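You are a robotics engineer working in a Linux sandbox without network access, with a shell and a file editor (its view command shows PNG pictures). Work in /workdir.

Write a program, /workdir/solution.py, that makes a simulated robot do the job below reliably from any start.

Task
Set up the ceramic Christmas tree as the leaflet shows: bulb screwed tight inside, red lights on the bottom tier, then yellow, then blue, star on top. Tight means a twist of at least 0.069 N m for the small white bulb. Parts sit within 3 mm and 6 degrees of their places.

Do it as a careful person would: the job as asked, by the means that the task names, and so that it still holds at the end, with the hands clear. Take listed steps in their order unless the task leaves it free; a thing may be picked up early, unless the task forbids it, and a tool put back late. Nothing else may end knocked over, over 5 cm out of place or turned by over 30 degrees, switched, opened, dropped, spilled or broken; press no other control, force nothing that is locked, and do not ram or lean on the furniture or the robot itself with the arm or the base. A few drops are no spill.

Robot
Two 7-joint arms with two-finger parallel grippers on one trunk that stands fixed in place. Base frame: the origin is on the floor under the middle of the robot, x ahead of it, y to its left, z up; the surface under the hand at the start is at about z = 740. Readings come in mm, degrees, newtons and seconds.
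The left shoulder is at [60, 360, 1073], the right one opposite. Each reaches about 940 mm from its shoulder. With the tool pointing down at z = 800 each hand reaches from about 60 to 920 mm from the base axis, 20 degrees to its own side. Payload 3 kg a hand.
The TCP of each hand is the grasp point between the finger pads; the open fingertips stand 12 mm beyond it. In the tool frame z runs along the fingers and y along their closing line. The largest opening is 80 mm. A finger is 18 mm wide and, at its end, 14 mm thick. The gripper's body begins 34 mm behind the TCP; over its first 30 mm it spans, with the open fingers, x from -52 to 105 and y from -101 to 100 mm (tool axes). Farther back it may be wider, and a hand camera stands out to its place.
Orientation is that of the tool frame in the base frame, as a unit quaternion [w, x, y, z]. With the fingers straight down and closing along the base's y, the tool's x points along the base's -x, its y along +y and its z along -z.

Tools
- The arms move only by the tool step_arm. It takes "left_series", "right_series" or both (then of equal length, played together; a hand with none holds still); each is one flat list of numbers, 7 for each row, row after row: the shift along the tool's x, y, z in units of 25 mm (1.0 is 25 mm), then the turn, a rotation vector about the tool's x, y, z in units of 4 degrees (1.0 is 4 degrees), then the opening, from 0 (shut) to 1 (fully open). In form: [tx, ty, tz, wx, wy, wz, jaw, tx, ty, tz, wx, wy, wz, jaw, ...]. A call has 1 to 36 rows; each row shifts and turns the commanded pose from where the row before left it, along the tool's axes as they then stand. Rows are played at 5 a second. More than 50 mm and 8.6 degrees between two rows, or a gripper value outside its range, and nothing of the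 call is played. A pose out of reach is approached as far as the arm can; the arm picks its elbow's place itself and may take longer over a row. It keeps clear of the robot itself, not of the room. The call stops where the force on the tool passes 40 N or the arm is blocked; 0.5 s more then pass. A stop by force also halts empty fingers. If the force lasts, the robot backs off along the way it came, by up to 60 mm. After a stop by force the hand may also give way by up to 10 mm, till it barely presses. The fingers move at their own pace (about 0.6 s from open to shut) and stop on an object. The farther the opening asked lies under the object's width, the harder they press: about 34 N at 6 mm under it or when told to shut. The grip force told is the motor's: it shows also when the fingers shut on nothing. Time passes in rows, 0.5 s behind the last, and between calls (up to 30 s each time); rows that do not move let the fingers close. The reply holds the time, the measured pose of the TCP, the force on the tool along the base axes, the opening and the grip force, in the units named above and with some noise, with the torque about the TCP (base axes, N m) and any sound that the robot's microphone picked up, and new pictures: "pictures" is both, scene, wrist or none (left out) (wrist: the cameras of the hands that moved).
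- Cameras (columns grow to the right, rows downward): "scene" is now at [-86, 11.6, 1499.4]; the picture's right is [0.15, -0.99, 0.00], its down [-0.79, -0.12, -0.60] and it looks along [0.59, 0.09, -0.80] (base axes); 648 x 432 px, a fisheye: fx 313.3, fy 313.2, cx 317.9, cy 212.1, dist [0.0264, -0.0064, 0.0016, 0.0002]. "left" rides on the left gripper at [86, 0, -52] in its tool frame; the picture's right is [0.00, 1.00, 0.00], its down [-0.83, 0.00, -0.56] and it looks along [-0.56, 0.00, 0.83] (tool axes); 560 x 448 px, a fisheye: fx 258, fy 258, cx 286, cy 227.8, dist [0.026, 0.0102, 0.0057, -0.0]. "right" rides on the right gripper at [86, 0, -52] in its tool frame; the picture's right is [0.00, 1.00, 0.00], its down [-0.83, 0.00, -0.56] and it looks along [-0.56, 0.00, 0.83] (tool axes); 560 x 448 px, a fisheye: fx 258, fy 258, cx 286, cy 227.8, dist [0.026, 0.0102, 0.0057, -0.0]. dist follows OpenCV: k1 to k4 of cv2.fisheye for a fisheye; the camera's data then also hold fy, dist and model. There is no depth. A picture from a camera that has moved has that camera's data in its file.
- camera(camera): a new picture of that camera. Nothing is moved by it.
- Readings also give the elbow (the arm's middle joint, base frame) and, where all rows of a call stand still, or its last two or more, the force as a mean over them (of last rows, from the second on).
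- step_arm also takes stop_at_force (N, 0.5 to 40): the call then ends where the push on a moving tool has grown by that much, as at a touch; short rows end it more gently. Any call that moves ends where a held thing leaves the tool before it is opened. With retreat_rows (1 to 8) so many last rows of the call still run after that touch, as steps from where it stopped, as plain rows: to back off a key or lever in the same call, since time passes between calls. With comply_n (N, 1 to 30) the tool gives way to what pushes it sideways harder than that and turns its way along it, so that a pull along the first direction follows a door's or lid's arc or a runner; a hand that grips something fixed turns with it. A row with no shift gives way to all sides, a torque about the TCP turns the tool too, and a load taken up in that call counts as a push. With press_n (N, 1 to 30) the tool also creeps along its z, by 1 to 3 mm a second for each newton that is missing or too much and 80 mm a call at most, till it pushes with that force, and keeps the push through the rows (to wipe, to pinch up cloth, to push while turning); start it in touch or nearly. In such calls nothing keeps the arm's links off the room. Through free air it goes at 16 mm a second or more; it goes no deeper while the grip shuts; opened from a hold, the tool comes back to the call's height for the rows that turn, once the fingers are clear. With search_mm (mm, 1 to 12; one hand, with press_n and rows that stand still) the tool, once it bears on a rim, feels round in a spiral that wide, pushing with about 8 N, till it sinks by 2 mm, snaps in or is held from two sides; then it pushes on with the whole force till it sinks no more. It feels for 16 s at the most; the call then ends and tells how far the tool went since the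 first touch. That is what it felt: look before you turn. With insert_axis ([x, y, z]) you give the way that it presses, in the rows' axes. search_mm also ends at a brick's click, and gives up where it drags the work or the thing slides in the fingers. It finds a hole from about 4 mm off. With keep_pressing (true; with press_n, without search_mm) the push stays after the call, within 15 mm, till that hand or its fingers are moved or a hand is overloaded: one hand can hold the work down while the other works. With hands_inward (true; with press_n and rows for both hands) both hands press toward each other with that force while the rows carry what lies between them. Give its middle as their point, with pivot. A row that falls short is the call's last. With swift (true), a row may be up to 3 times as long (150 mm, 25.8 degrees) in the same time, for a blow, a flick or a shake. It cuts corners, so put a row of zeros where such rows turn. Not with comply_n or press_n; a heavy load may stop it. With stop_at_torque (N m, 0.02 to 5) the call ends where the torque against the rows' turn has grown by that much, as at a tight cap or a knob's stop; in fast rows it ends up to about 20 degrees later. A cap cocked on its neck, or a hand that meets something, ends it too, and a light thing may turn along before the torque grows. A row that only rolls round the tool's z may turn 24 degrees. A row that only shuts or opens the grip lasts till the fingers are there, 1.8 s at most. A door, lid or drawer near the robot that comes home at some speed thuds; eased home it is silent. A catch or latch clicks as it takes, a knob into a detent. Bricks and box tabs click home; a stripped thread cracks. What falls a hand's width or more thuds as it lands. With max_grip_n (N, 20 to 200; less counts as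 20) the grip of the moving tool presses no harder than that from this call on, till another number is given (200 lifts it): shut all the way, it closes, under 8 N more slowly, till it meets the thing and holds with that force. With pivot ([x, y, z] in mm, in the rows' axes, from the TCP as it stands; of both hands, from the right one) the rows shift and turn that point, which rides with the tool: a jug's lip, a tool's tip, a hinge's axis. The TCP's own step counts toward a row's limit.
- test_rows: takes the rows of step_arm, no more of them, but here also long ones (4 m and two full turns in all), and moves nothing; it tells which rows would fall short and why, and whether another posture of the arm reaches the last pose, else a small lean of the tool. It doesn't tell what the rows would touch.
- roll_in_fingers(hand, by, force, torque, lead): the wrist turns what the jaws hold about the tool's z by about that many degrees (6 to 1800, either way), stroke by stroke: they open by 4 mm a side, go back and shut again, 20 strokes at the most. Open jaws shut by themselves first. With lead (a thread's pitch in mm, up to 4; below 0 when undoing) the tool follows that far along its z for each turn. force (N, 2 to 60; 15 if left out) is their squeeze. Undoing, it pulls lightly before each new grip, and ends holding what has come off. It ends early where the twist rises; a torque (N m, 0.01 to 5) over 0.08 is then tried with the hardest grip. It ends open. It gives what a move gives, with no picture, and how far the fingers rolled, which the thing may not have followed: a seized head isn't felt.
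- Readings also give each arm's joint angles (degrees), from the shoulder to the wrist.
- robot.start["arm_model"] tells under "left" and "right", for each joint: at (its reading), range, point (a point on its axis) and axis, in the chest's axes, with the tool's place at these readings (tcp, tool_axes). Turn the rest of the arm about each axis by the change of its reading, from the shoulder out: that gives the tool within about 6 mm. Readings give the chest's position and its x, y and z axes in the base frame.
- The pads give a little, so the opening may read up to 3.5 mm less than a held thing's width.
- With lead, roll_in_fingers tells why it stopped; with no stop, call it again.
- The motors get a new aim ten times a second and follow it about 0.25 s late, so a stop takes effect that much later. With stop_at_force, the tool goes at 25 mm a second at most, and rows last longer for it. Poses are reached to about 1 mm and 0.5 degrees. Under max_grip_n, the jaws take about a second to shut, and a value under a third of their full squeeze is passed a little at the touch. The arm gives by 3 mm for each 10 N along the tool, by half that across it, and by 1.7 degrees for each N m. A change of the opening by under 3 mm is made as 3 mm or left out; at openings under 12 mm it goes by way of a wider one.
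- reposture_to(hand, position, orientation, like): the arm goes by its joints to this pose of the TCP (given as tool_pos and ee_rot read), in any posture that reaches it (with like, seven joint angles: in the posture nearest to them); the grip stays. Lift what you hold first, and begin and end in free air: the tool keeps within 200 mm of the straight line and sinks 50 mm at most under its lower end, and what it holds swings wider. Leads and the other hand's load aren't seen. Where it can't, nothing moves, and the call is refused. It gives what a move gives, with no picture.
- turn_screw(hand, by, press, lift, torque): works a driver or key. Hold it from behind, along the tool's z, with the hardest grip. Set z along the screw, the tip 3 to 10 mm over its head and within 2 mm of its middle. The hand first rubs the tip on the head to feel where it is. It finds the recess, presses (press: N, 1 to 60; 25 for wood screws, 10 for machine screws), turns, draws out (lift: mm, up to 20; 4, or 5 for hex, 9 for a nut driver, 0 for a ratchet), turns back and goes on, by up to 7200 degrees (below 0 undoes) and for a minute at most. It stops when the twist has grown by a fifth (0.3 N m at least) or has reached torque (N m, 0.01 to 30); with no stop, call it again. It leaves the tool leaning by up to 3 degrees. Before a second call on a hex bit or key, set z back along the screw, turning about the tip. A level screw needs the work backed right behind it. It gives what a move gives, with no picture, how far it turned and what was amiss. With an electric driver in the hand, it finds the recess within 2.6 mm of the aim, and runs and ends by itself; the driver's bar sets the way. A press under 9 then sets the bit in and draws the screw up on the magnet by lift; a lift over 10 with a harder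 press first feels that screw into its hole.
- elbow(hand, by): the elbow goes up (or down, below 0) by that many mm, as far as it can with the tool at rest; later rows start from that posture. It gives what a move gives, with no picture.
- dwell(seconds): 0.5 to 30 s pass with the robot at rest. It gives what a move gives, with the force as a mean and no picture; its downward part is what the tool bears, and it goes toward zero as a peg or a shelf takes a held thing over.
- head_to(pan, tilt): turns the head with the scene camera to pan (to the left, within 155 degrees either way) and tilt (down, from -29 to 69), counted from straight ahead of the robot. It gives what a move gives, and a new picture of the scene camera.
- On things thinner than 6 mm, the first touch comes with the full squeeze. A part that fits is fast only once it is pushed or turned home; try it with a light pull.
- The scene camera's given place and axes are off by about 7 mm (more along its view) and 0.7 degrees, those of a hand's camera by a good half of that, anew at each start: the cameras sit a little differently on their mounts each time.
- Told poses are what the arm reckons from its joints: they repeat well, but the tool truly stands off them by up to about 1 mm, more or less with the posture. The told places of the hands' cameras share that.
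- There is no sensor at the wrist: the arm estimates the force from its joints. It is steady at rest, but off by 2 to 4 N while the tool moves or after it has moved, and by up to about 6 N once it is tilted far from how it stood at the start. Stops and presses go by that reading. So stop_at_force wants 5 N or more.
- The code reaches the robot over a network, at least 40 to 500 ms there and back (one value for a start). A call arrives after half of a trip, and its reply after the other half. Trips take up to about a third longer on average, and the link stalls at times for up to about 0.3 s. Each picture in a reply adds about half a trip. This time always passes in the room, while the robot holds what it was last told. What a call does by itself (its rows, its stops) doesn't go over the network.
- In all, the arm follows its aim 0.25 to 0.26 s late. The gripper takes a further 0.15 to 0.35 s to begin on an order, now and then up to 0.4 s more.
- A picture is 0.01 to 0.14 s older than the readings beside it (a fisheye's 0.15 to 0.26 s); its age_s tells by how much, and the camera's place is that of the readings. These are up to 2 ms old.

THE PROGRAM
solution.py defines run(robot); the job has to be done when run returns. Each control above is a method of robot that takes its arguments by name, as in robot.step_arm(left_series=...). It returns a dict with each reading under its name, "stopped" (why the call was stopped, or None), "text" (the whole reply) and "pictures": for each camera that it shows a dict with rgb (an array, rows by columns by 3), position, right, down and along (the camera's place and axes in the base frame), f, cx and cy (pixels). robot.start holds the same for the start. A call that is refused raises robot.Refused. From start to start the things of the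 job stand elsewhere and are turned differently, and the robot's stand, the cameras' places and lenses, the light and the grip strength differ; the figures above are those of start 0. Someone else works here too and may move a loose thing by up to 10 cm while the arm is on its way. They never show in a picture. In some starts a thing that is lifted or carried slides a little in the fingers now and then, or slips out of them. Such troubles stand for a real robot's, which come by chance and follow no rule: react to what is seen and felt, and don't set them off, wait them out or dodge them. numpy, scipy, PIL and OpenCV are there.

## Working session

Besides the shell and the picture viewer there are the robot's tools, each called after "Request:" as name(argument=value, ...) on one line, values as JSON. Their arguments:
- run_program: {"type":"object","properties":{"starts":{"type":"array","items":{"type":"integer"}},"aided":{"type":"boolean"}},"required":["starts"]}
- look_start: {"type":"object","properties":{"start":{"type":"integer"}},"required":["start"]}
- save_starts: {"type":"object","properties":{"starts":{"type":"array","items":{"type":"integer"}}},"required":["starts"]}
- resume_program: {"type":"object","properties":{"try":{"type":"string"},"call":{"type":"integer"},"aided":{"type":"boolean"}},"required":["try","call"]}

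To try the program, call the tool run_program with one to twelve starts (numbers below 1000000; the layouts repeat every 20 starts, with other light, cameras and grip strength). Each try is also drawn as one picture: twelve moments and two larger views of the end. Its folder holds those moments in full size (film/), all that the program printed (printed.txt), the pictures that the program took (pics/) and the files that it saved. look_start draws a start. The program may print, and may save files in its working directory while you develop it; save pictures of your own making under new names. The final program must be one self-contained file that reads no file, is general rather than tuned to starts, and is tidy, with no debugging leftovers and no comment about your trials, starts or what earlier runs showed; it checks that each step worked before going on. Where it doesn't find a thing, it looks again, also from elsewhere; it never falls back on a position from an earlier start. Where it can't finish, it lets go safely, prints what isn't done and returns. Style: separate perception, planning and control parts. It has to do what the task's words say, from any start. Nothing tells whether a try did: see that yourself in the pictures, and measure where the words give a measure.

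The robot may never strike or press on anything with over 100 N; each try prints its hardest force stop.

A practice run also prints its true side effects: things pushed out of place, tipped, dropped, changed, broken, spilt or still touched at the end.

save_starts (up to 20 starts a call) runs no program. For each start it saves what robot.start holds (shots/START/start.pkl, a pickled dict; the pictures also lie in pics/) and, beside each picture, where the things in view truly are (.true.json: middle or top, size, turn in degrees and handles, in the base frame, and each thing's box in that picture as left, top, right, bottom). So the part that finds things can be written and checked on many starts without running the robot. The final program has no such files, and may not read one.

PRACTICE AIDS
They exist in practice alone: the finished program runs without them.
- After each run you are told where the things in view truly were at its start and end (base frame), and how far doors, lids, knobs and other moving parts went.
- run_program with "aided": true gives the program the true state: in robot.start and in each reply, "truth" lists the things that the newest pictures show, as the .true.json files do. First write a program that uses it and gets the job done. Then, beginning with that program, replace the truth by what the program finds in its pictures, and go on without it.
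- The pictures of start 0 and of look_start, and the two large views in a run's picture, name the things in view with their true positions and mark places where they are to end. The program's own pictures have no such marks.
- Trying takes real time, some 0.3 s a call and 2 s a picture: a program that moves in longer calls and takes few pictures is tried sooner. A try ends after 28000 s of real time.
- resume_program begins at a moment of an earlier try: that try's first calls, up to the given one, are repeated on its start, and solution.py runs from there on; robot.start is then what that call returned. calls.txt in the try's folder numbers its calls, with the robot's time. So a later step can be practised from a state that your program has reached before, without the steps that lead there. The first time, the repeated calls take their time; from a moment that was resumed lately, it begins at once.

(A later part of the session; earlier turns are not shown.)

```bash
cd /workdir/dev; cat src/00_head.py src/10_geometry.py src/20_things.py
```

```text
"""Sets up the ceramic Christmas tree: bulb, tree, red, yellow and blue lights, star.

Lengths are in mm and angles in degrees. The file has five parts: geometry and the
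shapes of the things, perception, planning, control, and the job that ties them together.
"""
import collections
import contextlib
import copy
import itertools

import cv2
import numpy as np
from scipy import ndimage
from scipy.spatial.transform import Rotation


class Setback(Exception):
    """A step did not work; it may be tried again after another look."""


class Refusal(Setback):
    """The robot would not do a call, and nothing has moved."""


# ======================================================================================
# Geometry
# ======================================================================================

X, Y, Z = np.eye(3)


def unit(v):
    return v / (np.linalg.norm(v, axis=-1, keepdims=True) + 1e-12)


def turn(axis, angle=1.0):
    return Rotation.from_rotvec(np.asarray(axis, float) * angle, degrees=True).as_matrix()


def angle_between(a, b):
    return np.degrees(np.arccos(np.clip(unit(a) @ unit(b), -1, 1)))


def heading_of(v):
    return np.degrees(np.arctan2(v[1], v[0]))


def flat_distance(a, b):
    return np.hypot(a[0] - b[0], a[1] - b[1])


def ramp(values, low, high):
    return np.clip((values - low) / (high - low), 0, 1)


def grid(*axes):
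    """All combinations of the values, one per row."""
    return np.stack(np.meshgrid(*axes, indexing="ij"), -1).reshape(-1, len(axes)).astype(float)


def ring(radius, height, count=20, first=0.0):
    a = np.radians(first + np.arange(count) * 360 / count)
    return np.stack([radius * np.cos(a), radius * np.sin(a), np.full(count, height)], 1)


class Pose:
    """A frame: its origin p and its axes, the columns of R."""

    def __init__(self, p=(0, 0, 0), R=np.eye(3)):
        self.p, self.R = np.array(p, float), np.array(R, float)

    @classmethod
    def along(cls, p, axis):
        """The frame whose z is the axis and whose y is level."""
        axis = unit(axis)
        y = Y if axis[2] > 0.9999 else unit(np.cross(axis, Z))
        return cls(p, np.stack([np.cross(y, axis), y, axis], 1))

    @property
    def axis(self):
        return self.R[:, 2]

    @property
    def tilt(self):
        return angle_between(self.axis, Z)

    def __matmul__(self, other):
        return Pose(self.apply(other.p), self.R @ other.R)

    def inverse(self):
        return Pose(-self.R.T @ self.p, self.R.T)

    def apply(self, points):
        return np.asarray(points, float) @ self.R.T + self.p

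    def local(self, points):
        return (np.asarray(points, float) - self.p) @ self.R

    def moved(self, shift):
        """Shifted along the base axes."""
        return Pose(self.p + shift, self.R)

    def stepped(self, shift=(0, 0, 0), rotation=(0, 0, 0)):
        """Shifted along and turned about its own axes."""
        return self @ Pose(shift, turn(rotation))

    def step_to(self, other):
        """The shift and the rotation vector, in its own axes, that lead to the other pose."""
        rotation = Rotation.from_matrix(self.R.T @ other.R).as_rotvec(degrees=True)
        return self.local(other.p), rotation

    def path_to(self, other, shift_step, turn_step):
        """Evenly spaced poses up to and with the other one."""
        shift, rotation = self.step_to(other)
        count = 1 + int(max(np.linalg.norm(shift) / shift_step,
                            np.linalg.norm(rotation) / turn_step))
        return [self.stepped(shift * k / count, rotation * k / count) for k in range(1, count + 1)]


class Shape:
    """A solid with convex pieces (sets of points) and a distance(points)."""

    def hides(self, eye, points):
        """Which of the points lie behind it, as seen from the eye."""
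        ways, left = unit(eye - points), np.linalg.norm(eye - points, axis=1)
        points, hidden = points.copy(), np.zeros(len(points), bool)
        while len(live := np.flatnonzero((left > 0) & ~hidden)):
            gaps = self.distance(points[live])
            hidden[live] = gaps < 0
            points[live] += np.maximum(gaps, 3)[:, None] * ways[live]
            left[live] -= np.maximum(gaps, 3)
        return hidden


class Block(Shape):
    """A box, between two corners."""

    def __init__(self, low, high, frame=Pose()):
        self.low, self.high = np.minimum(low, high), np.maximum(low, high)
        self.frame = frame
        self.pieces = [frame.apply(grid(*zip(self.low, self.high)))]

    def distance(self, points):
        local = self.frame.local(points)
        outside = np.maximum(self.low - local, local - self.high)
        return np.linalg.norm(np.maximum(outside, 0), axis=-1) + np.minimum(outside.max(-1), 0)

    def hides(self, eye, points):
        eye = self.frame.local(eye)
        ways = self.frame.local(points) - eye + 1e-9
        low, high = (self.low - eye) / ways, (self.high - eye) / ways
        enters, leaves = np.minimum(low, high).max(-1), np.maximum(low, high).min(-1)
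        return (enters < leaves) & (enters < 1) & (leaves > 0)

    def surface(self, spacing):
        points = grid(*[np.linspace(a, b, 2 + int((b - a) / spacing))
                        for a, b in zip(self.low, self.high)])
        return self.frame.apply(points[((points == self.low) | (points == self.high)).any(1)])


class Lathe(Shape):
    """A solid of revolution about z, made of convex sections of (radius, height) points."""

    BORDER = 30

    def __init__(self, *sections):
        self.pieces = [np.vstack([ring(r, h, 20 if r < 15 else 40) for r, h in section])
                       for section in sections]
        radius, self.height = np.vstack(sections).max(0)
        self.cell = 0.2 if radius < 15 else 0.5
        size = np.array([self.height + 2 * self.BORDER, radius + self.BORDER]) / self.cell
        solid = np.zeros(size.astype(int), np.uint8)
        for section in sections:
            outline = np.array([(0, section[0][1]), *section, (0, section[-1][1])], float)
            cv2.fillPoly(solid, [np.int32(np.round((outline + (0, self.BORDER)) / self.cell))], 1)
        self.field = self.cell * (ndimage.distance_transform_edt(1 - solid)
                                  - ndimage.distance_transform_edt(solid))

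    def distance(self, points):
        at = np.stack([points[..., 2] + self.BORDER, np.hypot(points[..., 0], points[..., 1])], -1)
        cell = np.clip(at / self.cell + 0.5, 0, np.array(self.field.shape) - 1).astype(int)
        within = self.field[cell[..., 0], cell[..., 1]]
        beyond = np.linalg.norm(at - cell * self.cell, axis=-1)
        return np.where(beyond > self.cell, np.hypot(within, beyond), within)


class Union(Shape):
    """Several shapes as one; its outline may be given apart from them."""

    def __init__(self, shapes, pieces=None):
        self.shapes = shapes
        self.pieces = pieces or [piece for shape in shapes for piece in shape.pieces]

    def distance(self, points):
        return np.min([shape.distance(points) for shape in self.shapes], axis=0)


class Balls(Shape):
    def __init__(self, centres, radii):
        self.centres, self.radii = centres, radii
        self.pieces = [centres + radii[:, None], centres - radii[:, None]]

    def distance(self, points):
        gaps = np.linalg.norm(points[..., None, :] - self.centres, axis=-1) - self.radii
        return gaps.min(-1)


class Thing:
    """A shape that stands somewhere. A floor is a thing that others rest on."""

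    def __init__(self, name, shape, pose, floor=False):
        self.name, self.shape, self.pose, self.floor = name, shape, pose, floor
        self.views = []     # close views of it, since it was last found or touched

    def points(self):
        return self.pose.apply(np.vstack(self.shape.pieces))

    @property
    def middle(self):
        corners = np.vstack(self.shape.pieces)
        return self.pose.apply((corners.min(0) + corners.max(0)) / 2)

    def distance(self, points):
        return self.shape.distance(self.pose.local(points))

    def hides(self, eye, points):
        return self.shape.hides(self.pose.local(eye), self.pose.local(points))


# ======================================================================================
# The things of the job and the hand. A part's origin is the middle of its lower end.
# ======================================================================================

PEG = Lathe([(1.7, 0), (2.3, 0.8), (2.3, 11)],
            [(4.8, 11), (5.7, 13), (5.8, 19), (5.6, 23.5), (4.5, 28), (2.7, 31.5), (0.5, 34)])
PEG_COLOUR = Lathe([(1.4, 0.7), (2, 1.4), (2, 11.3)],       # what shows of it in full colour
                   [(4.4, 11.3), (5.2, 13), (5.45, 19), (5.4, 23.5), (4.25, 28), (2.5, 31.4),
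                    (0.3, 33.8)])
BULB = Lathe([(2.9, 0), (5.6, 3), (5.6, 13)],
             [(7.3, 13), (9.7, 19), (10.5, 27), (10.1, 34), (7.6, 41), (4.6, 45), (2.2, 47)])
BASE = Lathe([(62.3, 6.6), (62.4, 9), (46, 24)], [(44, 24), (48.4, 33.4)], [(29, 33), (29, 42)],
             [(62, 0), (62, 6.6)])
TREE = Lathe([(86, 0), (88, 8), (60, 35)], [(60, 35), (68, 42), (38, 75)],
             [(38, 75), (45, 84), (21, 114)], [(21, 114), (27, 120), (12.5, 150)],
             [(12.5, 150), (17.5, 156), (7, 187)])
SOCKET = Lathe([(10.1, 34), (10.1, 37.5)])
HOLE = Balls(np.array([3 * Z]), np.array([8.0]))    # stands for all that hides a stem in its hole
STEM_LENGTH = 11
SOCKET_HEIGHT = 38          # the mouth of the lamp socket, over the base's foot
BULB_ON_THREAD = 33         # the bulb's lower end before it is screwed in, over the base's foot
BULB_TIGHT = 25             # and afterwards
BULB_PITCH = 2.5
BULB_TORQUE = 0.1           # N m: well over what is asked, and too little to spin the base
TREE_SEAT = 34              # the tree's foot, over the base's foot
STAR_MIDDLE = 35


def star_shape():
    """A five-pointed star in the x-z plane, on a collar and a stem."""
    def corner(radius, angle, y):
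        return (radius * np.sin(np.radians(angle)), y,
                STAR_MIDDLE + radius * np.cos(np.radians(angle)))

    corners = [(20.5, 0, 2.3), (9.3, -36, 2.4), (9.3, 36, 2.4), (6, 0, 5), (0, 0, 5)]
    arms = [np.array([corner(r, a + da, side * y) for side in (-1, 1) for r, da, y in corners])
            for a in range(0, 360, 72)]
    foot = Lathe([(1.9, 0), (2.3, 0.7), (2.3, 11)], [(5, 11), (5, 25)])
    return Union([foot, Block((-20, -5, 18), (20, 5, 56))], foot.pieces + arms)


STAR = star_shape()

# The mouths of the holes in the tree's frame. The star stands along the tree's x.
HOLES = np.vstack([ring(83, 16, 5, -90), ring(60.1, 58, 4, 45), ring(39.7, 98, 3, -90), 187 * Z])
HOLE_SPOTS = HOLES - 1.5 * Z        # where they look darkest
HOLE_PARTS = ["red"] * 5 + ["yellow"] * 4 + ["blue"] * 3 + ["star"]
COLOURS = ("red", "yellow", "blue")

# The tray's frame: the middle of its felt, with y along it and the racks toward -y.
TRAY_HEIGHT = 9
TRAY = Block((-130, -421, -TRAY_HEIGHT), (130, 421, 0))
RACKS = [Block((32, -280, 0), (58, -140, 15)), Block((-28, -330, 0), (-2, -140, 15)),
         Block((-88, -380, 0), (-62, -140, 15)), Block((30, -380, 0), (70, -340, 15)),
         Block((-90, 345, 0), (-50, 385, 17))]
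STAR_PERCH = (50, -360, 3)  # the bottom of the hole in the star's rack
TABLE_HEIGHT = 740          # roughly; the tray gives it exactly
TABLE_FRONT = 350           # how far the table surely extends from the tray's middle to the robot
REACH_X, REACH_Y = (200, 1050), (-720, 720)
TABLE = Block((-3000, -3000, -500), (3000, 3000, 0))

# The leaflet's frame: the middle of its lower edge, with x toward its back.
LEAFLET = Union([Block((0, -210, 0), (4, 210, 297), Pose((0, 0, 5), turn(Y, 30))),
                 Block((3, -210, 0), (270, 210, 8)), Block((90, -210, 0), (220, 210, 150))])

SHAPES = {"red": PEG, "yellow": PEG, "blue": PEG, "star": STAR, "bulb": BULB, "base": BASE,
          "tree": TREE, "tray": TRAY, "leaflet": LEAFLET}

# Small parts: the height of their bulk, and the colour and the widths of the blobs they make.
BULK = {"red": 20, "yellow": 20, "blue": 20, "star": 31, "bulb": 29}
LYING_HEIGHTS = {"red": 5.8, "yellow": 5.8, "blue": 5.8, "star": 5, "bulb": 10.5}
FEATURES = {"red": "red", "yellow": "gold", "blue": "blue", "star": "gold", "bulb": "white"}
BLOB_WIDTHS = {"red": (6, 24), "yellow": (6, 24), "blue": (6, 24), "star": (12, 45),
               "bulb": (14, 36)}

# What shows of each thing: groups of pieces that may cover each other, each with its feature.
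LOOKS = {"red": [[("red", piece) for piece in PEG_COLOUR.pieces]],
         "yellow": [[("gold", piece) for piece in PEG_COLOUR.pieces]],
         "blue": [[("blue", piece) for piece in PEG_COLOUR.pieces]],
         "star": [[("gilt", piece) for piece in STAR.pieces]],
         "bulb": [[("tan", BULB.pieces[0]), ("white", BULB.pieces[1])]],
         "base": [[("bright", piece) for piece in BASE.pieces[:3]], [("dark", SOCKET.pieces[0])]],
         "tree": [[("green", piece) for piece in TREE.pieces]],
         "tray": [[("tan", block.pieces[0])] for block in (TRAY, *RACKS)],
         "leaflet": [[("bright", LEAFLET.pieces[0])]]}

DOWN = np.diag([-1.0, 1.0, -1.0])
FULLY_OPEN = 80
FINGERTIP = 12              # beyond the TCP
CAMERA_MOUNT = Pose((86, 0, -52), turn(Y, -34.3) @ turn(Z, 90))


def pointing(heading, lean=0.0):
    """Fingers down, the camera facing the heading; a positive lean lowers the camera."""
    return turn(Z, heading) @ turn(Y, -lean) @ DOWN


def finger_blocks(opening):
    """The fingertips first, then their shanks, in the tool frame."""
    y = opening / 2
    return [Block((-x, side * (y + inner), low), (x, side * (y + outer), high))
            for x, inner, outer, low, high in ((9, 0, 14.5, -6, 12), (10, 6, 21, -14, -6),
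                                               (10.5, 11, 27, -36, -14))
            for side in (-1, 1)]


# Edges of the hand that its camera sees: from, to, and the way toward the dark side. Those of a
# finger count their y from its pad's face.
FINGER_EDGES = [((8.7, 9.26, -4), (8.7, 9.26, 7), -Y), ((8.7, 14.38, -4), (8.7, 14.38, 7), Y),
                ((8.7, 11, 9.5), (8.7, 12.7, 9.5), Z), ((9.5, 16.93, -9), (9.5, 23.46, -19), Y),
                ((10.3, 25.28, -24), (10.3, 25.28, -29), Y), ((-8.1, 2, -6.1), (-8.1, 7, -6.1), X)]
BODY_EDGE = ((14.3, 4, -34.8), (14.3, 85, -34.8), Z)

HAND_BLOCKS = [Block((-22, -101, -50), (22, 101, -34)), Block((-24, -103, -103), (24, 103, -50)),
               Block((-28, -70, -103), (28, 70, -50)), Block((-32, -40, -103), (32, 40, -55)),
               Block((-52, -22, -82), (-30, 22, -44)), Block((27, -12, -100), (90, 12, -66)),
               Block((-16, -13, -26), (16, 17, 4), CAMERA_MOUNT),
               Block((-44, -44, -160), (44, 44, -103)), Block((-30, -90, -160), (30, 90, -105))]


def seat(tree, hole):
    """The pose of a part that sits in the hole."""
    return tree.pose.stepped(HOLES[hole] - STEM_LENGTH * Z)


def hand_as_things(tool, opening, body=HAND_BLOCKS):
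    return [Thing("hand", block, tool) for block in finger_blocks(opening) + body]
```

```bash
cd /workdir/dev; cat src/60_job.py
```

```text
# ======================================================================================
# The job
# ======================================================================================

class Job:
    """Works through the leaflet, and decides each step from the state of the scene."""

    MOST_STEPS, MOST_SETBACKS = 90, 14

    def __init__(self, robot):
        self.crew = Crew(robot)
        self.base_checked = self.bulb_tight = False

    def left_to_do(self):
        scene = self.crew.scene
        if not scene:
            return ["everything"]
        return (["bulb"] * (not self.bulb_tight) + ["tree"] * (not scene.tree_seated)
                + [name for name in (*COLOURS, "star") if scene.empty_holes(name)])

    def step(self):
        crew, scene, name = self.crew, self.crew.scene, self.left_to_do()[0]
        crew.aim = None
        holder = next((hand for hand in crew.hands.values() if hand.load), None)
        if holder:
            if holder.load.name != name or not crew.insert(holder):
                crew.put_aside(holder)
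        elif not self.base_checked:
            self.steady_base()
        elif name == "bulb" and scene.bulb_in:
            self.tighten_bulb()
        elif name == "tree":
            self.set_tree()
        else:
            self.fetch(name)

    def carry(self, thing, goals, lift, on_base=False):
        way = self.crew.planner.carry(thing, goals, lift)
        if not way:
            raise Setback(f"no hand can carry the {thing.name}")
        self.crew.carry(thing, way, lift, on_base)

    def steady_base(self):
        """A base that hangs over the tray's edge is shifted a little."""
        if goal := self.crew.planner.steadier_base():
            self.carry(self.crew.scene.base, [goal], lift=12)
        self.base_checked = True

    def tighten_bulb(self):
        scene = self.crew.scene
        if flat_distance(scene.tree.pose.p, scene.base.pose.p) < 170:
            self.move_tree_from(scene.base)
        self.crew.screw_bulb()
        self.bulb_tight = True

    def move_tree_from(self, thing):
        way = self.crew.planner.tree_aside(thing)
        if not way:
            raise Setback("there is no room to set the tree aside")
        self.crew.carry(self.crew.scene.tree, way, lift=90)

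    def move_aside(self, part, depth=2):
        """Moves a part to a spot where it is easy to take, or else what is in the way of that.

        Tells whether there was anything to do.
        """
        planner = self.crew.planner
        for grips, least in itertools.product(
                (GRIPS[part.name] + SPARE_GRIPS[part.name], ROUGH_GRIPS[part.name]), (1.5, 0.4)):
            if found := planner.best_pick(part, grips, least):
                if hand := self.crew.take(*found):
                    self.crew.put_aside(hand)
                return True
            obstacle = planner.obstacle_to(part, grips, least)
            if obstacle is self.crew.scene.tree:
                self.move_tree_from(part)
                return True
            if obstacle and depth and self.move_aside(obstacle, depth - 1):
                return True
        return False

    def set_tree(self):
        scene = self.crew.scene
        if any(self.move_aside(part) for part in self.crew.planner.parts_in_the_way()):
            return
        place = scene.tree_place()
        self.carry(scene.tree, [place.stepped(rotation=angle * Z) for angle in (0, -40, 40)],
                   lift=55, on_base=True)

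    def fetch(self, name):
        """Picks up a part of that name, or else makes that possible."""
        scene, planner = self.crew.scene, self.crew.planner
        parts = sorted(scene.parts(name), key=lambda part: -part.pose.tilt)
        if not parts:
            raise Setback(f"no {name} part is in sight")
        for part in parts:
            if found := planner.direct_pick(part):
                return self.crew.take(*found)
        for part in parts if name != "bulb" else []:
            if pose := planner.tree_turn(part):
                return self.carry(scene.tree, [pose], lift=3, on_base=True)
        if not any(self.move_aside(part) for part in parts):
            raise Setback(f"no hand can take a {name} part")

    def run(self):
        """Steps on till a last survey finds all in place, or till it has tried long enough."""
        crew, setbacks, surveyed = self.crew, 0, False
        crew.prepare()
        must_look = True
        for _ in range(self.MOST_STEPS):
            try:
                if must_look:
                    crew.withdraw()
                    crew.survey()
                    must_look, surveyed = False, True
                elif self.left_to_do():
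                    surveyed = False
                    self.step()
                elif surveyed:
                    return
                else:
                    must_look = True
            except Setback as setback:
                print(f"Looking again: {setback}.")
                if not must_look:
                    crew.scene.note_mishap(crew.aim)
                setbacks, must_look = setbacks + 1, True
                if setbacks > self.MOST_SETBACKS:
                    break
        self.give_up()

    def give_up(self):
        crew = self.crew
        try:
            for hand in crew.hands.values():
                if hand.load:
                    crew.put_aside(hand)
            crew.withdraw()
        except Setback as setback:
            print(f"Could not clear away: {setback}.")
        print("Not done:", ", ".join(self.left_to_do()) or "the last check")


def run(robot):
    Job(robot).run()
```

```bash
cd /workdir/dev; cat src/30_perception.py
```

```text
# ======================================================================================
# Perception
# ======================================================================================

def feature_map(rgb, name):
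    """How much each pixel looks like the named feature; an edge of it is a step of about 1."""
    red, green, blue = np.log(cv2.GaussianBlur(np.float32(rgb), (0, 0), 0.6) + 8).transpose(2, 0, 1)
    warm, cold = red - green, blue - green
    if name == "red":
        return ramp(warm, 0.5, 1.1)
    if name == "blue":
        return ramp(cold, 0.25, 0.65)
    if name in ("gold", "gilt"):
        depth = ramp(-cold - warm, *((0.45, 0.85) if name == "gold" else (0.3, 0.6)))
        return depth * ramp(warm, -0.15, 0.05) * ramp(-warm, -1.1, -0.8)
    if name == "green":
        return ramp(-warm, 0.15, 0.4) * ramp(-cold, 0.1, 0.3)
    if name == "tan":
        return ramp(-cold, 0.22, 0.42) * ramp(warm, 0.02, 0.12)
    if name == "white":
        plain = ramp(cold, -0.35, -0.25) * ramp(-cold, -0.3, -0.15)
        ground = np.log(cv2.medianBlur(np.uint8(rgb[..., 2]), 61) + 8.0)
        return plain * ramp(blue - np.maximum(ground, np.median(blue)), 0.15, 0.4)
    if name == "pale":
        return ramp(blue - np.median(blue), 0.25, 0.55)
    if name in ("bright", "dark"):
        return np.exp(blue / 2) * (0.3 if name == "bright" else -0.3)
    if name == "colour":
        return np.stack([red, green, blue], -1)
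    if name == "collar":
        return cv2.GaussianBlur(ramp(warm, -0.55, -0.1) * ramp(green, 3.8, 4.6), (0, 0), 2)
    if name == "hole":
        return dark_spots(np.exp(np.minimum(red, green))) / 15
    if name == "near hole":
        spots = cv2.dilate(feature_map(rgb, "hole").clip(0, 1), np.ones((5, 5)))
        return 0.35 * spots + 0.65 * feature_map(rgb, "collar")
    raise KeyError(name)


def dark_spots(image):
    """The least curvature of the brightness, at the scale where it is greatest."""
    answers = []
    for scale in (1.0, 1.5, 2.2, 3.2):
        smooth = cv2.GaussianBlur(image, (0, 0), scale)
        xx, xy, yy = (cv2.Sobel(smooth, -1, 2 - k, k) / 4 for k in range(3))
        answers.append(((xx + yy) / 2 - np.hypot((xx - yy) / 2, xy)) * scale ** 2)
    return np.max(answers, 0)


class View:
    """A picture of a hand's fisheye camera, with the pose it was taken from."""

    IMAGE_CIRCLE = 275

    def __init__(self, picture, tool, mount, opening):
        self.rgb, self.tool, self.opening = np.asarray(picture["rgb"]), tool, opening
        self.camera = tool @ mount
        self.focus = np.array([picture["f"], picture["fy"]])
        self.centre = np.array([picture["cx"], picture["cy"]])
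        self.lens = [*np.asarray(picture["dist"])[::-1], 1]
        self.screens = hand_as_things(tool, opening, HAND_BLOCKS[:1])
        self.maps = {}

    def behind(self, things):
        """The same view, with further things that hide others."""
        view = copy.copy(self)
        view.screens = [*self.screens, *things]
        return view

    def project(self, points):
        local = self.camera.local(points)
        off_axis = np.hypot(local[..., 0], local[..., 1]) + 1e-9
        angle = np.arctan2(off_axis, local[..., 2])
        scale = angle * np.polyval(self.lens, angle ** 2) / off_axis
        return local[..., :2] * scale[..., None] * self.focus + self.centre

    def rays(self, pixels):
        flat = (np.asarray(pixels, float) - self.centre) / self.focus
        angle = bent = np.linalg.norm(flat, axis=-1, keepdims=True) + 1e-9
        for _ in range(6):
            angle = bent / np.polyval(self.lens, angle ** 2)
        return np.concatenate([flat / bent * np.sin(angle), np.cos(angle)], -1) @ self.camera.R.T

    def frames(self, points):
        """Which points are in the picture."""
        pixels = self.project(points)
        return (((pixels > 3) & (pixels < np.subtract(self.rgb.shape[1::-1], 4))).all(-1)
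                & (np.linalg.norm(pixels - self.centre, axis=-1) < self.IMAGE_CIRCLE))

    def sees(self, points, others=()):
        """Which points are in the picture, and hidden neither by a hand nor by the other things."""
        seen = self.frames(points)
        for thing in (*self.screens, *others):
            seen[seen] = ~thing.hides(self.camera.p, points[seen])
        return seen

    def map(self, feature):
        if feature not in self.maps:
            self.maps[feature] = feature_map(self.rgb, feature)
        return self.maps[feature]

    def sample(self, feature, pixels):
        layers = np.moveaxis(np.atleast_3d(self.map(feature)), 2, 0)
        values = [ndimage.map_coordinates(layer, [pixels[..., 1], pixels[..., 0]], order=1)
                  for layer in layers]
        return np.array(values) if len(values) > 1 else values[0]

    def normals(self, points, along):
        """Unit vectors in the picture, across the lines through the points."""
        tangents = unit(self.project(points + 0.05 * unit(along)) - self.project(points))
        return tangents[:, ::-1] * (1, -1)

    def trace(self, feature, points, normals, reach):
        """Where, along the normals, the feature ends, and how sharply it does (0 to 1)."""
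        pixels, offsets = self.project(points), np.arange(-reach - 2, reach + 2.1, 0.5)
        glossy = feature in ("white", "gilt")   # they mirror other colours, so any change will do
        profiles = self.sample("colour" if glossy else feature,
                               pixels[:, None] + offsets[:, None] * normals[:, None])
        fall = -6 * ndimage.gaussian_filter1d(profiles, 1.5, axis=-1, order=1)
        if glossy:
            change = np.linalg.norm(fall, axis=0) + 3 * np.linalg.norm(fall - fall.mean(0), axis=0)
            fall = np.sqrt(0.01 + change) - 0.1
        best = 4 + (fall * (1 - 0.5 * (offsets / (reach + 2)) ** 2))[:, 4:-4].argmax(1)
        before, at, after = (fall[np.arange(len(best)), best + k] for k in (-1, 0, 1))
        nudge = np.clip((after - before) / np.maximum(4 * at - 2 * (before + after), 1e-6), -1, 1)
        return pixels + (offsets[best] + nudge / 2)[:, None] * normals, ramp(at, 0.15, 0.6)


def vote(views, feature, points, others=()):
    """How much of the feature the views show at the points, and how many of them see each."""
    seen = np.array([view.sees(points, others) for view in views])
    values = np.array([view.sample(feature, view.project(points)) for view in views])
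    return (values * seen).sum(0) / np.maximum(seen.sum(0), 1), seen.sum(0)


# ---- Fitting models to edges

def silhouette(view, pose, pieces):
    """For each convex piece, points on its outline that no other one covers, with their normals."""
    pieces = [pose.apply(piece) for piece in pieces]
    eye = Pose.along(view.camera.p, np.vstack(pieces).mean(0) - view.camera.p)

    def flatten(points):
        local = eye.local(points)
        return local[:, :2] / np.maximum(local[:, 2:], 1)

    loops = [piece[cv2.convexHull(np.float32(flatten(piece)), returnPoints=False).ravel()]
             for piece in pieces]
    outlines = []
    for loop in loops:
        sides = np.roll(loop, -1, 0) - loop
        lengths = np.linalg.norm(view.project(loop + sides) - view.project(loop), axis=1)
        marks = np.linspace(0, lengths.sum(), int(np.clip(lengths.sum() / 2.5, 12, 120)), False)
        position = np.interp(marks + 1e-3, np.r_[0, lengths.cumsum()], np.arange(len(loop) + 1))
        side = np.minimum(position.astype(int), len(loop) - 1)
        points = loop[side] + (position - side)[:, None] * sides[side]
        free = np.ones(len(points), bool)
        for other in (flatten(other) for other in loops if other is not loop):
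            outward = unit(np.roll(other, -1, 0) - other)[:, ::-1] * (1, -1)
            outside = np.einsum("nkd,kd->nk", flatten(points)[:, None] - other, outward).max(1)
            free &= outside > 0.7 / view.focus[0]
        outlines.append((points[free], view.normals(points[free], sides[side[free]])))
    return outlines


def edges_of(name, others=()):
    """The function that lists a thing's edges in a view: feature, points and outward normals."""
    def edges(view, pose):
        for group in LOOKS[name]:
            features, pieces = zip(*group)
            for feature, (points, normals) in zip(features, silhouette(view, pose, pieces)):
                seen = view.sees(points, others)
                yield feature, points[seen], normals[seen]
    return edges


def solve(misfit, start, spread):
    """The parameters that make the misfits small, and stray from zero by about their spread."""
    x, nudges = start / spread, 1e-3 * np.eye(len(spread))
    for _ in range(2):
        errors, *nudged = (np.concatenate(misfit((x + d) * spread)) for d in (0, *nudges))
        slopes, step = (np.transpose(nudged) - errors[:, None]) / 1e-3, np.zeros(len(x))
        for _ in range(5):
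            weighted = slopes.T / np.sqrt(1 + (errors + slopes @ step) ** 2)
            step = -np.linalg.solve(weighted @ slopes + np.eye(len(x)), weighted @ errors + x)
        x = x + step
    return x * spread


def fit_edges(views, edges, place, spread, reaches=(5, 3, 2)):
    """Moves a model, set by place(parameters, view), till its edges lie on those in the views.

    Gives the parameters and the share of its edges that the views bear out. One more
    parameter takes up the blur that makes all outlines a little wider or narrower.
    """
    def misfit(x):
        poses = {view: place(x[:-1], view) for view in views}
        return [(((view.project(poses[view].apply(points)) - found) * normals).sum(1) + x[-1])
                * sharpness * 2 for view, points, found, normals, sharpness in traces]

    x, spread = np.zeros(len(spread) + 1), np.array([*spread, 0.4])
    for reach in reaches:
        traces = []
        for view in views:
            pose = place(x[:-1], view)
            for feature, points, normals in edges(view, pose):
                found, sharpness = view.trace(feature, points, normals, reach)
                traces.append((view, pose.local(points), found, normals, sharpness))
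        count = sum(len(trace[1]) for trace in traces)
        if count < 8:
            return x[:-1], 0.0
        # Neighbouring points err together: an outline counts as a few measurements only.
        x = solve(misfit, x, spread * min(1, np.sqrt(4 * len(traces) / count)))
    sharpness = np.concatenate([trace[-1] for trace in traces])
    return x[:-1], np.mean((sharpness > 0.3) & (abs(np.concatenate(misfit(x))) < 2.5 * sharpness))


def adjusted(pose, x, pivot):
    """The pose, shifted by x[:3] and turned by x[3:6] about the pivot, in the outer frame's axes."""
    rotation = turn(x[3:6])
    return Pose(pivot + x[:3] + rotation @ (pose.p - pivot), rotation @ pose.R)


def reaches_for(views, point, errors):
    """How many pixels to search, for errors of so many mm at the point."""
    scale = max(view.focus[0] / np.linalg.norm(view.camera.p - point) for view in views)
    return [max(2, round(2 * error * scale) / 2) for error in errors]


def fit_thing(views, thing, spread, reaches=(5, 3, 2), others=()):
    """The thing's pose as the views show it, and how well they bear it out."""
    middle = thing.middle
    x, quality = fit_edges(views, edges_of(thing.name, others),
                           lambda x, view: adjusted(thing.pose, x, middle), spread, reaches)
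    return adjusted(thing.pose, x, middle), quality


def fit_mount(views):
    """Where the camera sits on the hand, from views of its fingers at several openings."""
    def edges(view, pose):
        lines = [(*edge, view.opening / 2, 5) for edge in FINGER_EDGES] + [(*BODY_EDGE, 0, 4)]
        for (first, last, dark, shift, count), mirror in itertools.product(lines, (1, -1)):
            flip = np.array([1, mirror, 1])
            points = pose.apply((np.linspace(first, last, count) + shift * Y) * flip)
            normals = view.normals(points, points[-1] - points[0])
            darker = view.project(points + 0.1 * pose.R @ (dark * flip)) - view.project(points)
            normals *= np.sign((darker * normals).sum(1, keepdims=True))
            framed = view.frames(points)
            yield "bright", points[framed], normals[framed]

    def mount(x):
        return CAMERA_MOUNT.stepped(x[:3], x[3:])

    def attempt(rough):
        x, quality = fit_edges(
            views, edges, lambda x, view: view.camera @ mount(rough + x).inverse(),
            (3, 3, 5, 0.3, 0.3, 0.3), (12, 7, 4, 2, 2))
        return mount(rough + x), quality

    fits = map(attempt, grid((-6, 0, 6), (-6, 0, 6), (-10, 0, 10), [0], [0], [0]))
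    best = max(fits, key=lambda fit: fit[1])[0]
    return attempt(np.r_[CAMERA_MOUNT.local(best.p), 0, 0, 0])
```

```bash
cd /workdir/dev; cat src/32_finding.py
```

```text
# ---- Finding the things

def find_footprint(views, feature, pieces, height, yaws=(0,), others=()):
    """The level pose at that height where the pieces, seen from above, match the feature best."""
    cell = 4
    xs, ys = np.arange(*REACH_X, cell), np.arange(*REACH_Y, cell)
    share, count = vote(views, feature, grid(xs, ys, [height]), others)
    surely, maybe = (np.float32(np.where(count > 1, share, unknown)).reshape(len(xs), -1)
                     for unknown in (0, 0.7))
    half = int(np.linalg.norm(np.vstack(pieces)[:, :2], axis=1).max() / cell) + 8
    best = (0.15, None)
    for yaw in yaws:
        inside = np.zeros((2 * half + 1, 2 * half + 1), np.float32)
        for piece in pieces:
            corners = np.int32(np.round((piece @ turn(Z, yaw).T)[:, 1::-1] / cell)) + half
            cv2.fillConvexPoly(inside, cv2.convexHull(corners), 1)
        around = cv2.dilate(inside, np.ones((11, 11))) - cv2.dilate(inside, np.ones((3, 3)))
        match = (cv2.filter2D(surely, -1, inside / inside.sum())
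                 - cv2.filter2D(maybe, -1, around / around.sum()))
        i, j = np.unravel_index(match.argmax(), match.shape)
        if match[i, j] > best[0]:
            best = (match[i, j], Pose((xs[i], ys[j], height), turn(Z, yaw)))
    if best[1] is None:
        raise Setback(f"nothing {feature} of the right size is in sight")
    return best[1]


def confirmed(views, name, pose, spread, reaches, least, others=()):
    """The thing, fitted to the views from a rough pose; it must show well enough."""
    pose, quality = fit_thing(views, Thing(name, SHAPES[name], pose), spread, reaches, others)
    if quality < least:
        raise Setback(f"the {name} is not to be seen where it was expected")
    return Thing(name, SHAPES[name], pose)


def find_tray(views):
    pose = find_footprint(views, "tan", [rack.pieces[0] for rack in RACKS],
                          TABLE_HEIGHT + TRAY_HEIGHT + 12, range(0, 360, 2))
    return confirmed(views, "tray", pose.moved(-12 * Z), (5, 5, 5, 0.01, 0.01, 1), (8, 5, 3, 2), 0.4)


def find_leaflet(views, table):
    lower_part = LEAFLET.pieces[0] * (0.12, 1, 1)
    pose = find_footprint(views, "pale", [lower_part], table + 5, range(-60, 61, 3))
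    return confirmed(views, "leaflet", pose.moved(-5 * Z), (15, 15, 0.5, 0.01, 0.01, 4),
                     (16, 10, 5, 3), 0.4)


def find_base(views, table, others):
    pose = find_footprint(views, "pale", BASE.pieces[:1], table + 20, others=others)
    return confirmed(views, "base", pose.moved(-15 * Z), (8, 8, 6, 5, 5, 0.01),
                     (10, 7, 4, 3, 2), 0.6, others)


def holes_in_sight(view, tree):
    """The holes that the view looks into, from near enough to make them out."""
    mouths, above = tree.pose.apply(HOLES), tree.pose.apply(HOLES + 6 * Z)
    steep = unit(view.camera.p - mouths) @ tree.pose.axis > 0.5
    near = np.linalg.norm(view.camera.p - mouths, axis=1) < 420
    return np.flatnonzero(steep & near & view.sees(mouths) & view.sees(above, [tree]))


def darkest_spot(view, pixel, reach):
    """The middle of the clearest hole near the pixel, or None."""
    offsets = grid(*[np.arange(-reach, reach + 0.1, 0.5)] * 2)
    values = view.sample("hole", pixel + offsets)
    best = offsets[values.argmax()]
    if values.max() < 0.2 or np.abs(best).max() == reach:
        return None
    offsets = np.round(pixel + best) + grid(*[np.arange(-2, 3)] * 2)
    values = view.sample("hole", offsets)
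    return np.average(offsets, 0, np.maximum(values - 0.6 * values.max(), 0))


def fit_holes(views, tree, filled, spread, pivot, reaches):
    """The tree's pose as its empty holes show it, and the share of them that bear it out."""
    def misfit(x):
        pose = adjusted(tree.pose, x, pivot)
        return [(view.project(pose.apply(HOLE_SPOTS[k])) - pixel) * 2 for view, k, pixel in found]

    x, spread = np.zeros(6), np.array(spread, float)
    expected = [(view, k) for view in views for k in holes_in_sight(view, tree) if k not in filled]
    for reach in reaches:
        pose = adjusted(tree.pose, x, pivot)
        found = [(view, k, darkest_spot(view, view.project(pose.apply(HOLE_SPOTS[k])), reach))
                 for view, k in expected]
        found = [sighting for sighting in found if sighting[2] is not None]
        if not found:
            return tree.pose, 0.4 / (len(expected) + 1)
        x = solve(misfit, x, spread)
    agreeing = np.sum(np.linalg.norm(misfit(x), axis=1) < 4)
    return adjusted(tree.pose, x, pivot), (agreeing + 0.4) / (len(expected) + 1)


def fit_tree(views, tree, filled, spread, pivot, error):
    """The tree's pose as its lights and then its holes show it, and how well they bear it out."""
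    def edges(view, pose):
        shown = Thing("tree", TREE, pose)
        for k in filled:
            yield from edges_of(HOLE_PARTS[k], [shown])(view, seat(shown, k))

    x, by_lights = fit_edges(views, edges, lambda x, view: adjusted(tree.pose, x, pivot), spread,
                             reaches_for(views, tree.middle, (error, 3, 1.5)))
    if by_lights > 0.5:
        tree, error = Thing("tree", TREE, adjusted(tree.pose, x, pivot)), 3
        spread = np.minimum(spread, (1.5, 1.5, 1.5, 0.5, 0.5, 0.5))
    pose, by_holes = fit_holes(views, tree, filled, spread, pivot,
                               reaches_for(views, tree.middle, (error, 2)))
    return pose, max(by_lights, by_holes)


def search_tree(views, rough, heights):
    """The few poses near the rough place at which the tree's holes or lights match best."""
    shifts, yaws = np.arange(-6, 7, 3), np.arange(0, 360, 3)
    places = grid(rough[0] + shifts, rough[1] + shifts, heights)
    turns = np.array([turn(Z, yaw) for yaw in yaws])
    scores = np.zeros((len(yaws), len(places)))
    for view, (hole, part) in itertools.product(views, zip(HOLE_SPOTS, HOLE_PARTS)):
        mouths = (turns @ hole)[:, None] + places
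        middles = mouths.mean(1)
        weights = view.sees(middles) * ramp(unit(view.camera.p - middles)[:, 2], 0.4, 0.8)
        scores += weights[:, None] * np.maximum(
            view.sample("near hole", view.project(mouths)),
            view.sample(FEATURES[part], view.project(mouths + 10 * Z)))
    best = scores.max(1)
    peaks = np.flatnonzero(best == ndimage.maximum_filter1d(best, 7, mode="wrap"))
    return [Pose(places[scores[i].argmax()], turns[i]) for i in peaks[np.argsort(-best[peaks])[:4]]]


def find_tree(views, table, others, filled_before):
    """The tree, and which of its holes are filled."""
    def is_filled(tree, k):
        core = seat(tree, k).apply(np.outer((0.7, 0.85, 1, 1.15, 1.3), BULK[HOLE_PARTS[k]] * Z))
        shares, counts = vote(views, FEATURES[HOLE_PARTS[k]], core, [tree])
        share = shares @ counts / max(counts.sum(), 1)
        return share > 0.35 or k in filled_before and (share > 0.15 or not counts.any())

    def filled_in(tree):
        return {k for k in range(len(HOLES)) if is_filled(tree, k)}

    def refined(pose):
        tree = Thing("tree", TREE, pose)
        filled = filled_in(tree)
        collars = [view.sample("collar", view.project(pose.apply(HOLES[[k]])))
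                   for view in views for k in holes_in_sight(view, tree) if k not in filled]
        tree.pose, fit = fit_tree(views, tree, filled, (3, 3, 1.5, 0.5, 0.5, 2), pose.p, 5)
        quality, filled = 0.25 * fit + 0.75 * np.mean(collars or 0), filled_in(tree)
        return quality + (1 - quality) * len(filled) / len(HOLES), tree, filled

    rough = find_footprint(views, "green", TREE.pieces[:1], table + 35, others=others)
    rough = confirmed(views, "tree", rough.moved(-15 * Z), (15, 15, 20, 0.01, 0.01, 0.01),
                      (20, 14, 9, 5), 0.2).pose.p
    heights = table + np.array([0, TRAY_HEIGHT, TREE_SEAT, TRAY_HEIGHT + TREE_SEAT])
    poses = search_tree(views, rough, heights[np.argsort(abs(heights - rough[2]))[:2]])
    quality, tree, filled = max(map(refined, poses), key=lambda fit: fit[0])
    if quality < 0.45:
        raise Setback("the tree's holes are not to be seen")
    return tree, filled


def find_spots(views, feature, widths, heights, others):
    """Places where blobs of such a width line up in the views, the surest first."""
    lines = []
    for view in views:
        _, _, stats, centres = cv2.connectedComponentsWithStats(np.uint8(view.map(feature) > 0.5))
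        for area, ray in zip(stats[1:, cv2.CC_STAT_AREA], view.rays(centres[1:])):
            ranges = (heights - view.camera.p[2]) / min(ray[2], -0.05)
            width = np.sqrt(area) * ranges / view.focus[0]
            points = view.camera.p + ranges[:, None] * ray
            lines.append(points[(width > widths[0]) & (width < widths[1]) & (ranges < 700)
                                & (points[:, 0] > REACH_X[0])])
    spots = []
    for points in filter(len, lines):
        share, count = vote(views, feature, points)
        points = points[share * count > 1.5]
        if len(points):
            share, count = vote(views, feature, points, others)
            evidence = (share - 0.55) * count
            if evidence.max() > 0.7:
                spots.append((evidence.max(), points[evidence > 0.9 * evidence.max()].mean(0)))
    kept = []
    for _, point in sorted(spots, key=lambda spot: -spot[0]):
        if all(np.linalg.norm(point - other) > widths[1] / 2 for other in kept):
            kept.append(point)
    return kept


def coloured_share(views, name, poses, others=()):
    """How much of a small part's inside shows its colours, at each of the poses."""
    shares = []
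    for feature, piece in LOOKS[name][0]:
        core = (0.75 * piece + 0.25 * piece.mean(0))[::1 + len(piece) // 24]
        share, count = vote(views, feature, np.array([pose.apply(core) for pose in poses]), others)
        shares.append(np.where(count > 0, share, 0.7).mean(1))
    return np.mean(shares, 0)


def identify(views, name, centre, floors, others, expected=None):
    """The pose of a small part whose bulk lies about the centre, and how well it fits.

    Most likely it stands or lies on one of the floors; it may also be raised, or lean. In doubt
    it is taken to point as in the expected pose.
    """
    def posed(heading, tilt, roll, height, dx=0, dy=0):
        R = turn(Z, heading) @ turn(Y, tilt) @ turn(Z, roll)
        return Pose((centre[0] + dx, centre[1] + dy, height) - BULK[name] * R[:, 2], R)

    def likeliest(*choices):
        guesses = grid(*choices)
        return guesses[coloured_share(views, name, [posed(*guess) for guess in guesses]).argmax()]

    def try_from(guess, rise, sway, favour):
        pose, quality = fit_thing(views, Thing(name, SHAPES[name], guess),
                                  (4, 4, rise, sway, sway, 20), reaches, others)
        share = coloured_share(views, name, [pose], others)[0]
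        lowest = min(Thing(name, SHAPES[name], pose).points(), key=lambda point: point[2])
        sunk = min(floors) - lowest[2]
        afloat = min(-sunk, *(other.distance(lowest) for other in others))
        favour += 0.04 * (expected is not None and angle_between(pose.axis, expected.axis) < 15)
        favour -= 0.3 * ramp(sunk, 3, 8) + 0.12 * ramp(afloat, 1.5, 3.5)
        fits.append((pose, (2 * quality + share) / 3 + favour))

    def in_doubt():
        return not any(quality > 0.9 for _, quality in fits)

    def guesses(tilt, height, thorough):
        if name == "star" and tilt == 90:
            for arm in range(0, 360, 72):
                yield likeliest(range(arm, arm + 72, 12), [tilt], [90], [height], *[range(-6, 7, 3)] * 2)
            return
        heading, *rest = likeliest(range(0, 360, 15) if tilt else [0], [tilt],
                                   range(0, 180, 15) if name == "star" else [0], [height])
        if tilt == 90:
            spins = [0, 180] + [90, 270, 45, 135, 225, 315] * thorough
        else:
            spins = [0, 45, 90, 135] if name == "star" and not tilt else [0]
        for spin in spins:
            if spin in (0, 180) or not tilt or in_doubt():
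                yield heading + spin, *rest

    def consider(tilt, height, rise, sway, favour):
        for guess in guesses(tilt, height, favour > 0):
            try_from(posed(*guess), rise, sway, favour)

    reaches, fits = reaches_for(views, centre, (5, 3, 1.5, 1)), []
    for floor in floors:
        for tilt, height, sway in ((0, BULK[name], 0.3), (90, LYING_HEIGHTS[name], 1)):
            if abs(floor + height - centre[2]) < 10:
                consider(tilt, floor + height, 0.5, sway, 0.03)
    if expected is not None:
        try_from(expected, 1, 1, -0.03)
    if name == "star" or in_doubt():
        consider(0, centre[2], 4, 0.5, 0)
        consider(90, centre[2], 4, 6, -0.04)
        consider(40, centre[2], 4, 20, -0.12)
    return max(fits, key=lambda fit: fit[1])


# ---- Things in the hand

def follow_hold(views, name, hold, height, others=()):
    """How a part sits in the fingers by the hand's own views, and how well they bear that out.

    They tell little along their line of sight, so that much is kept as it was.
    """
    def slid(x):
        return adjusted(hold, np.r_[x[:3] @ shifts, x[3:] @ swivels], contact)

    contact = hold.apply(height * Z)
    sight = unit(contact - CAMERA_MOUNT.p)
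    shifts = np.array([np.cross(Y, sight), sight, Y])
    swivels = np.array([Y, hold.R[:, 1] * (1, 0, 1) * (name == "star")])    # held by its points
    x, quality = fit_edges(views, edges_of(name, others), lambda x, view: view.tool @ slid(x),
                           (3, 0.5, 0.3, 1, 3), reaches_for(views, views[0].tool.p, (4, 2, 1)))
    return slid(x), quality


def fit_hold(holders, name, hold, height):
    """How a part sits in the fingers by both hands' views, and how well they bear that out.

    The holders give, for each view, the pose of the hand that holds the part. That pose is less
    sure in the views of the other hand.
    """
    def place(x, view):
        shift = np.zeros(3) if view.tool is holders[view] else x[6:]
        return holders[view].moved(shift) @ adjusted(hold, x, contact)

    contact, views = hold.apply(height * Z), list(holders)
    x, quality = fit_edges(views, edges_of(name), place, (4, 0.3, 4, 0.5, 12, 0.5, 2, 2, 2),
                           reaches_for(views, holders[views[0]].apply(contact), (4, 3, 1.5, 1)))
    return adjusted(hold, x, contact), quality


def search_hold(holders, name, hold, height):
    """How a part sits in the fingers; it may have slid or swivelled, or be the wrong way round."""
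    contact, starts = hold.apply(height * Z), [hold]
    for flip in (0, 180):
        guesses = [adjusted(hold, np.array([dx, 0, dz, 0, flip + angle, 0]), contact) for dx, dz, angle
                   in grid(np.arange(-9, 10, 3), np.arange(-9, 10, 3), np.arange(-60, 61, 12))]
        shares = sum(coloured_share([view], name, [holder @ guess for guess in guesses])
                     for view, holder in holders.items())
        starts += [guesses[k] for k in np.argsort(-shares)[:4]]
    fitted, quality = max((fit_hold(holders, name, start, height) for start in starts),
                          key=lambda fit: fit[1])
    return fitted if quality > 0.4 else hold


def tree_in_hand(view, filled, hold):
    """How the tree hangs in the fingers."""
    tree = Thing("tree", TREE, view.tool @ hold)
    pose, quality = fit_tree([view], tree, filled, (1, 1, 2, 2, 2, 1), view.tool.p, 6)
    return view.tool.inverse() @ pose if quality > 0.5 else hold


class Scene:
    """What is known of the things on the table."""

    def __init__(self, views):
        """Finds the things that stay where they are; the others are left to update."""
        self.tray = find_tray(views)
        self.tray.floor = True
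        self.table = Thing("table", TABLE, self.tray.pose.stepped(-TRAY_HEIGHT * Z), floor=True)
        self.racks = [Thing("rack", rack, self.tray.pose) for rack in RACKS]
        self.leaflet = find_leaflet(views, self.height)
        self.tree = self.base = None
        self.loose, self.held, self.filled, self.bulb_in = [], [], set(), False
        self.mishaps = []       # poses of the tool, on the way to which something went wrong

    def update(self, views, held):
        """Finds anew all that can move, but for the parts that are held."""
        self.tree, self.filled = find_tree(views, self.height, [self.leaflet], self.filled)
        if self.tree_up:
            self.base = Thing("base", BASE, self.tree.pose.stepped(-TREE_SEAT * Z))
        else:
            self.base = find_base(views, self.height, [self.leaflet, self.tree])
        self.held, self.loose = [part.name for part in held], []
        for name in ("star", "bulb", *COLOURS):
            if self.missing(name):
                self.loose += self.find_parts(views, name)[:self.missing(name)]

    def find_parts(self, views, name):
        """The parts of that name that the views show apart from the known things, surest first."""
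        large, small = [self.leaflet, self.tree, self.base], self.loose + self.mounted()
        spots = find_spots(views, FEATURES[name], BLOB_WIDTHS[name],
                           self.height + np.arange(3, 250, 2), large)
        if name == "star":      # lying, it mirrors the light and may be as pale as the racks
            with contextlib.suppress(Setback):
                spots.append(find_footprint(views, "tan", [ring(14, 0)], self.height + 10,
                                            others=large + self.racks).p)
        found, parts = [], []
        for spot in spots:
            open_views = [view for view in views if view.sees(spot[None], large)[0]]
            if len(open_views) < 2 or min(thing.distance(spot) for thing in large + small) < 3:
                continue
            pose, quality = self.identify(open_views, name, spot)
            if name == "star" and quality < max(0.55, self.identify(open_views, "yellow", spot)[1] - 0.08):
                continue
            part = Thing(name, SHAPES[name], pose)
            if quality > 0.45 and min(thing.distance(part.points()).min() for thing in large) > -3:
                found.append((quality, part))
        for _, part in sorted(found, key=lambda pair: -pair[0]):
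            if all(other.distance(part.middle) > 2 for other in small + parts):
                parts.append(part)
        return parts

    def identify(self, views, name, point, expected=None):
        floors = {self.floor_under(point + offset) for offset in ring(7, 0, 8)}
        perch = self.tray.pose.apply(STAR_PERCH)
        if name == "star" and flat_distance(point, perch) < 12:
            point, floors = perch + BULK[name] * Z, {perch[2]}
        return identify(views, name, point, floors, self.screens, expected)

    def confirm(self, part, views):
        """Checks in a first close view that a small part is still there."""
        part.pose, quality = fit_thing(views, part, (4, 4, 0.5, 1, 1, 6),
                                       reaches_for(views, part.middle, (7, 4, 2)), self.screens)
        if quality < 0.75 and coloured_share(views, part.name, [part.pose], self.screens)[0] < 0.3:
            raise Setback(f"the {part.name} part is not where it was")

    def level(self, thing, rises):
        """Takes a thing to stand level, that high over the floor, if it nearly does; tells if so."""
        for height in self.floor_under(thing.pose.p) + np.array(rises):
            if abs(height - thing.pose.p[2]) < 4 and thing.pose.tilt < 3:
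                thing.pose = Pose((*thing.pose.p[:2], height), straightened(thing.pose).R)
                return True
        return False

    def fit(self, thing, views):
        """A thing's pose as close views show it, and how well they bear it out."""
        if thing is self.tree:
            rise, sway = (0.5, 0.1) if self.level(thing, (0, TREE_SEAT)) else (2, 1)
            return fit_tree(views, thing, self.filled, (3, 3, rise, sway, sway, 1.5), thing.pose.p, 5)
        if thing is self.base:
            rise, sway = (0.5, 0.3) if self.level(thing, (0,)) else (2, 2)
            return fit_thing(views, thing, (3, 3, rise, sway, sway, 0.01),
                             reaches_for(views, thing.middle, (6, 3, 1.5)),
                             [self.tree, *self.mounted()])
        return self.identify(views, thing.name, thing.pose.apply(BULK[thing.name] * Z), thing.pose)

    def refind(self, thing, views):
        """Brings a thing's pose up to date. The last view must show that it is still there."""
        thing.pose, quality = self.fit(thing, views)
        if quality < 0.5 or self.fit(thing, views[-1:])[1] < 0.3:
            raise Setback(f"the {thing.name} is not where it was")

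    def refine(self, part, views):
        """The same for a small part between the open fingers, if it shows in their shadow."""
        sway = 0.3 if part.pose.tilt < 5 else 1.5
        pose, quality = fit_thing(views, part, (1.5, 1.5, 0.6, sway, sway, 3),
                                  reaches_for(views, part.middle, (2, 1)), self.screens)
        if quality > 0.5:
            part.pose = pose

    def accept(self, name, hole, views):
        """Checks that a part has stayed in the place where it was let go, and notes that."""
        if name == "bulb":
            self.bulb_in = True
            return
        part = Thing(name, SHAPES[name], seat(self.tree, hole))
        pose, quality = fit_thing(views, part, (2, 2, 3, 4, 4, 4),
                                  reaches_for(views, part.middle, (4, 2, 1)), [self.tree])
        if quality < 0.5 or np.linalg.norm(Thing(name, part.shape, pose).middle - part.middle) > 4.5:
            raise Setback(f"the {name} part doesn't sit in its hole")
        self.filled.add(hole)

    def note_mishap(self, aim):
        """Without an aim it was the planning that failed; then all poses get another chance."""
        self.mishaps = [*self.mishaps, aim] if aim else []

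    @property
    def height(self):
        return self.table.pose.p[2]

    @property
    def screens(self):
        """The low things that may hide a bit of a small part."""
        return [self.tray, *self.racks]

    @property
    def tree_up(self):
        return self.tree.pose.p[2] > self.height + TREE_SEAT - 10

    @property
    def tree_seated(self):
        base_height = self.floor_under(self.tree.pose.p)
        return abs(self.tree.pose.p[2] - base_height - TREE_SEAT) < 4 and self.tree.pose.tilt < 3

    def tree_place(self):
        return Pose(self.base.pose.apply(TREE_SEAT * Z), straightened(self.tree.pose).R)

    def empty_holes(self, name):
        return [k for k, part in enumerate(HOLE_PARTS) if part == name and k not in self.filled]

    def missing(self, name):
        """How many parts of that name are neither in their places, nor held, nor found."""
        wanted = int(not self.bulb_in) if name == "bulb" else len(self.empty_holes(name))
        return max(0, wanted - self.held.count(name) - len(self.parts(name)))

    def complete(self):
        return not any(self.missing(name) for name in BULK)

    def places(self, name):
        """The poses at which a part of that name is to be let go, by the numbers of the holes."""
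        if name == "bulb":
            return {None: self.base.pose.stepped(BULB_ON_THREAD * Z)}
        return {k: seat(self.tree, k).stepped(3 * Z) for k in self.empty_holes(name)}

    def parts(self, name):
        return [part for part in self.loose if part.name == name]

    def mounted(self):
        """The parts that are in their places and can be seen."""
        parts = [Thing(HOLE_PARTS[k], SHAPES[HOLE_PARTS[k]], seat(self.tree, k)) for k in self.filled]
        if self.bulb_in and not self.tree_up:
            parts.append(Thing("bulb", BULB, self.base.pose.stepped(BULB_ON_THREAD * Z)))
        return parts

    def things(self, without=()):
        things = [self.table, self.tray, *self.racks, self.leaflet, self.base, self.tree, *self.loose]
        return [thing for thing in things if thing not in without] + (
            [] if self.tree in without else self.mounted())

    def floor_under(self, point):
        """The height of the table or tray below the point."""
        over_tray = self.tray.distance(np.array([*point[:2], self.height + TRAY_HEIGHT / 2])) < 0
        return self.height + TRAY_HEIGHT * over_tray

    def with_tree_at(self, pose):
        """A copy of the scene, with the tree elsewhere."""
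        other = copy.copy(self)
        other.tree = Thing("tree", TREE, pose)
        return other
```

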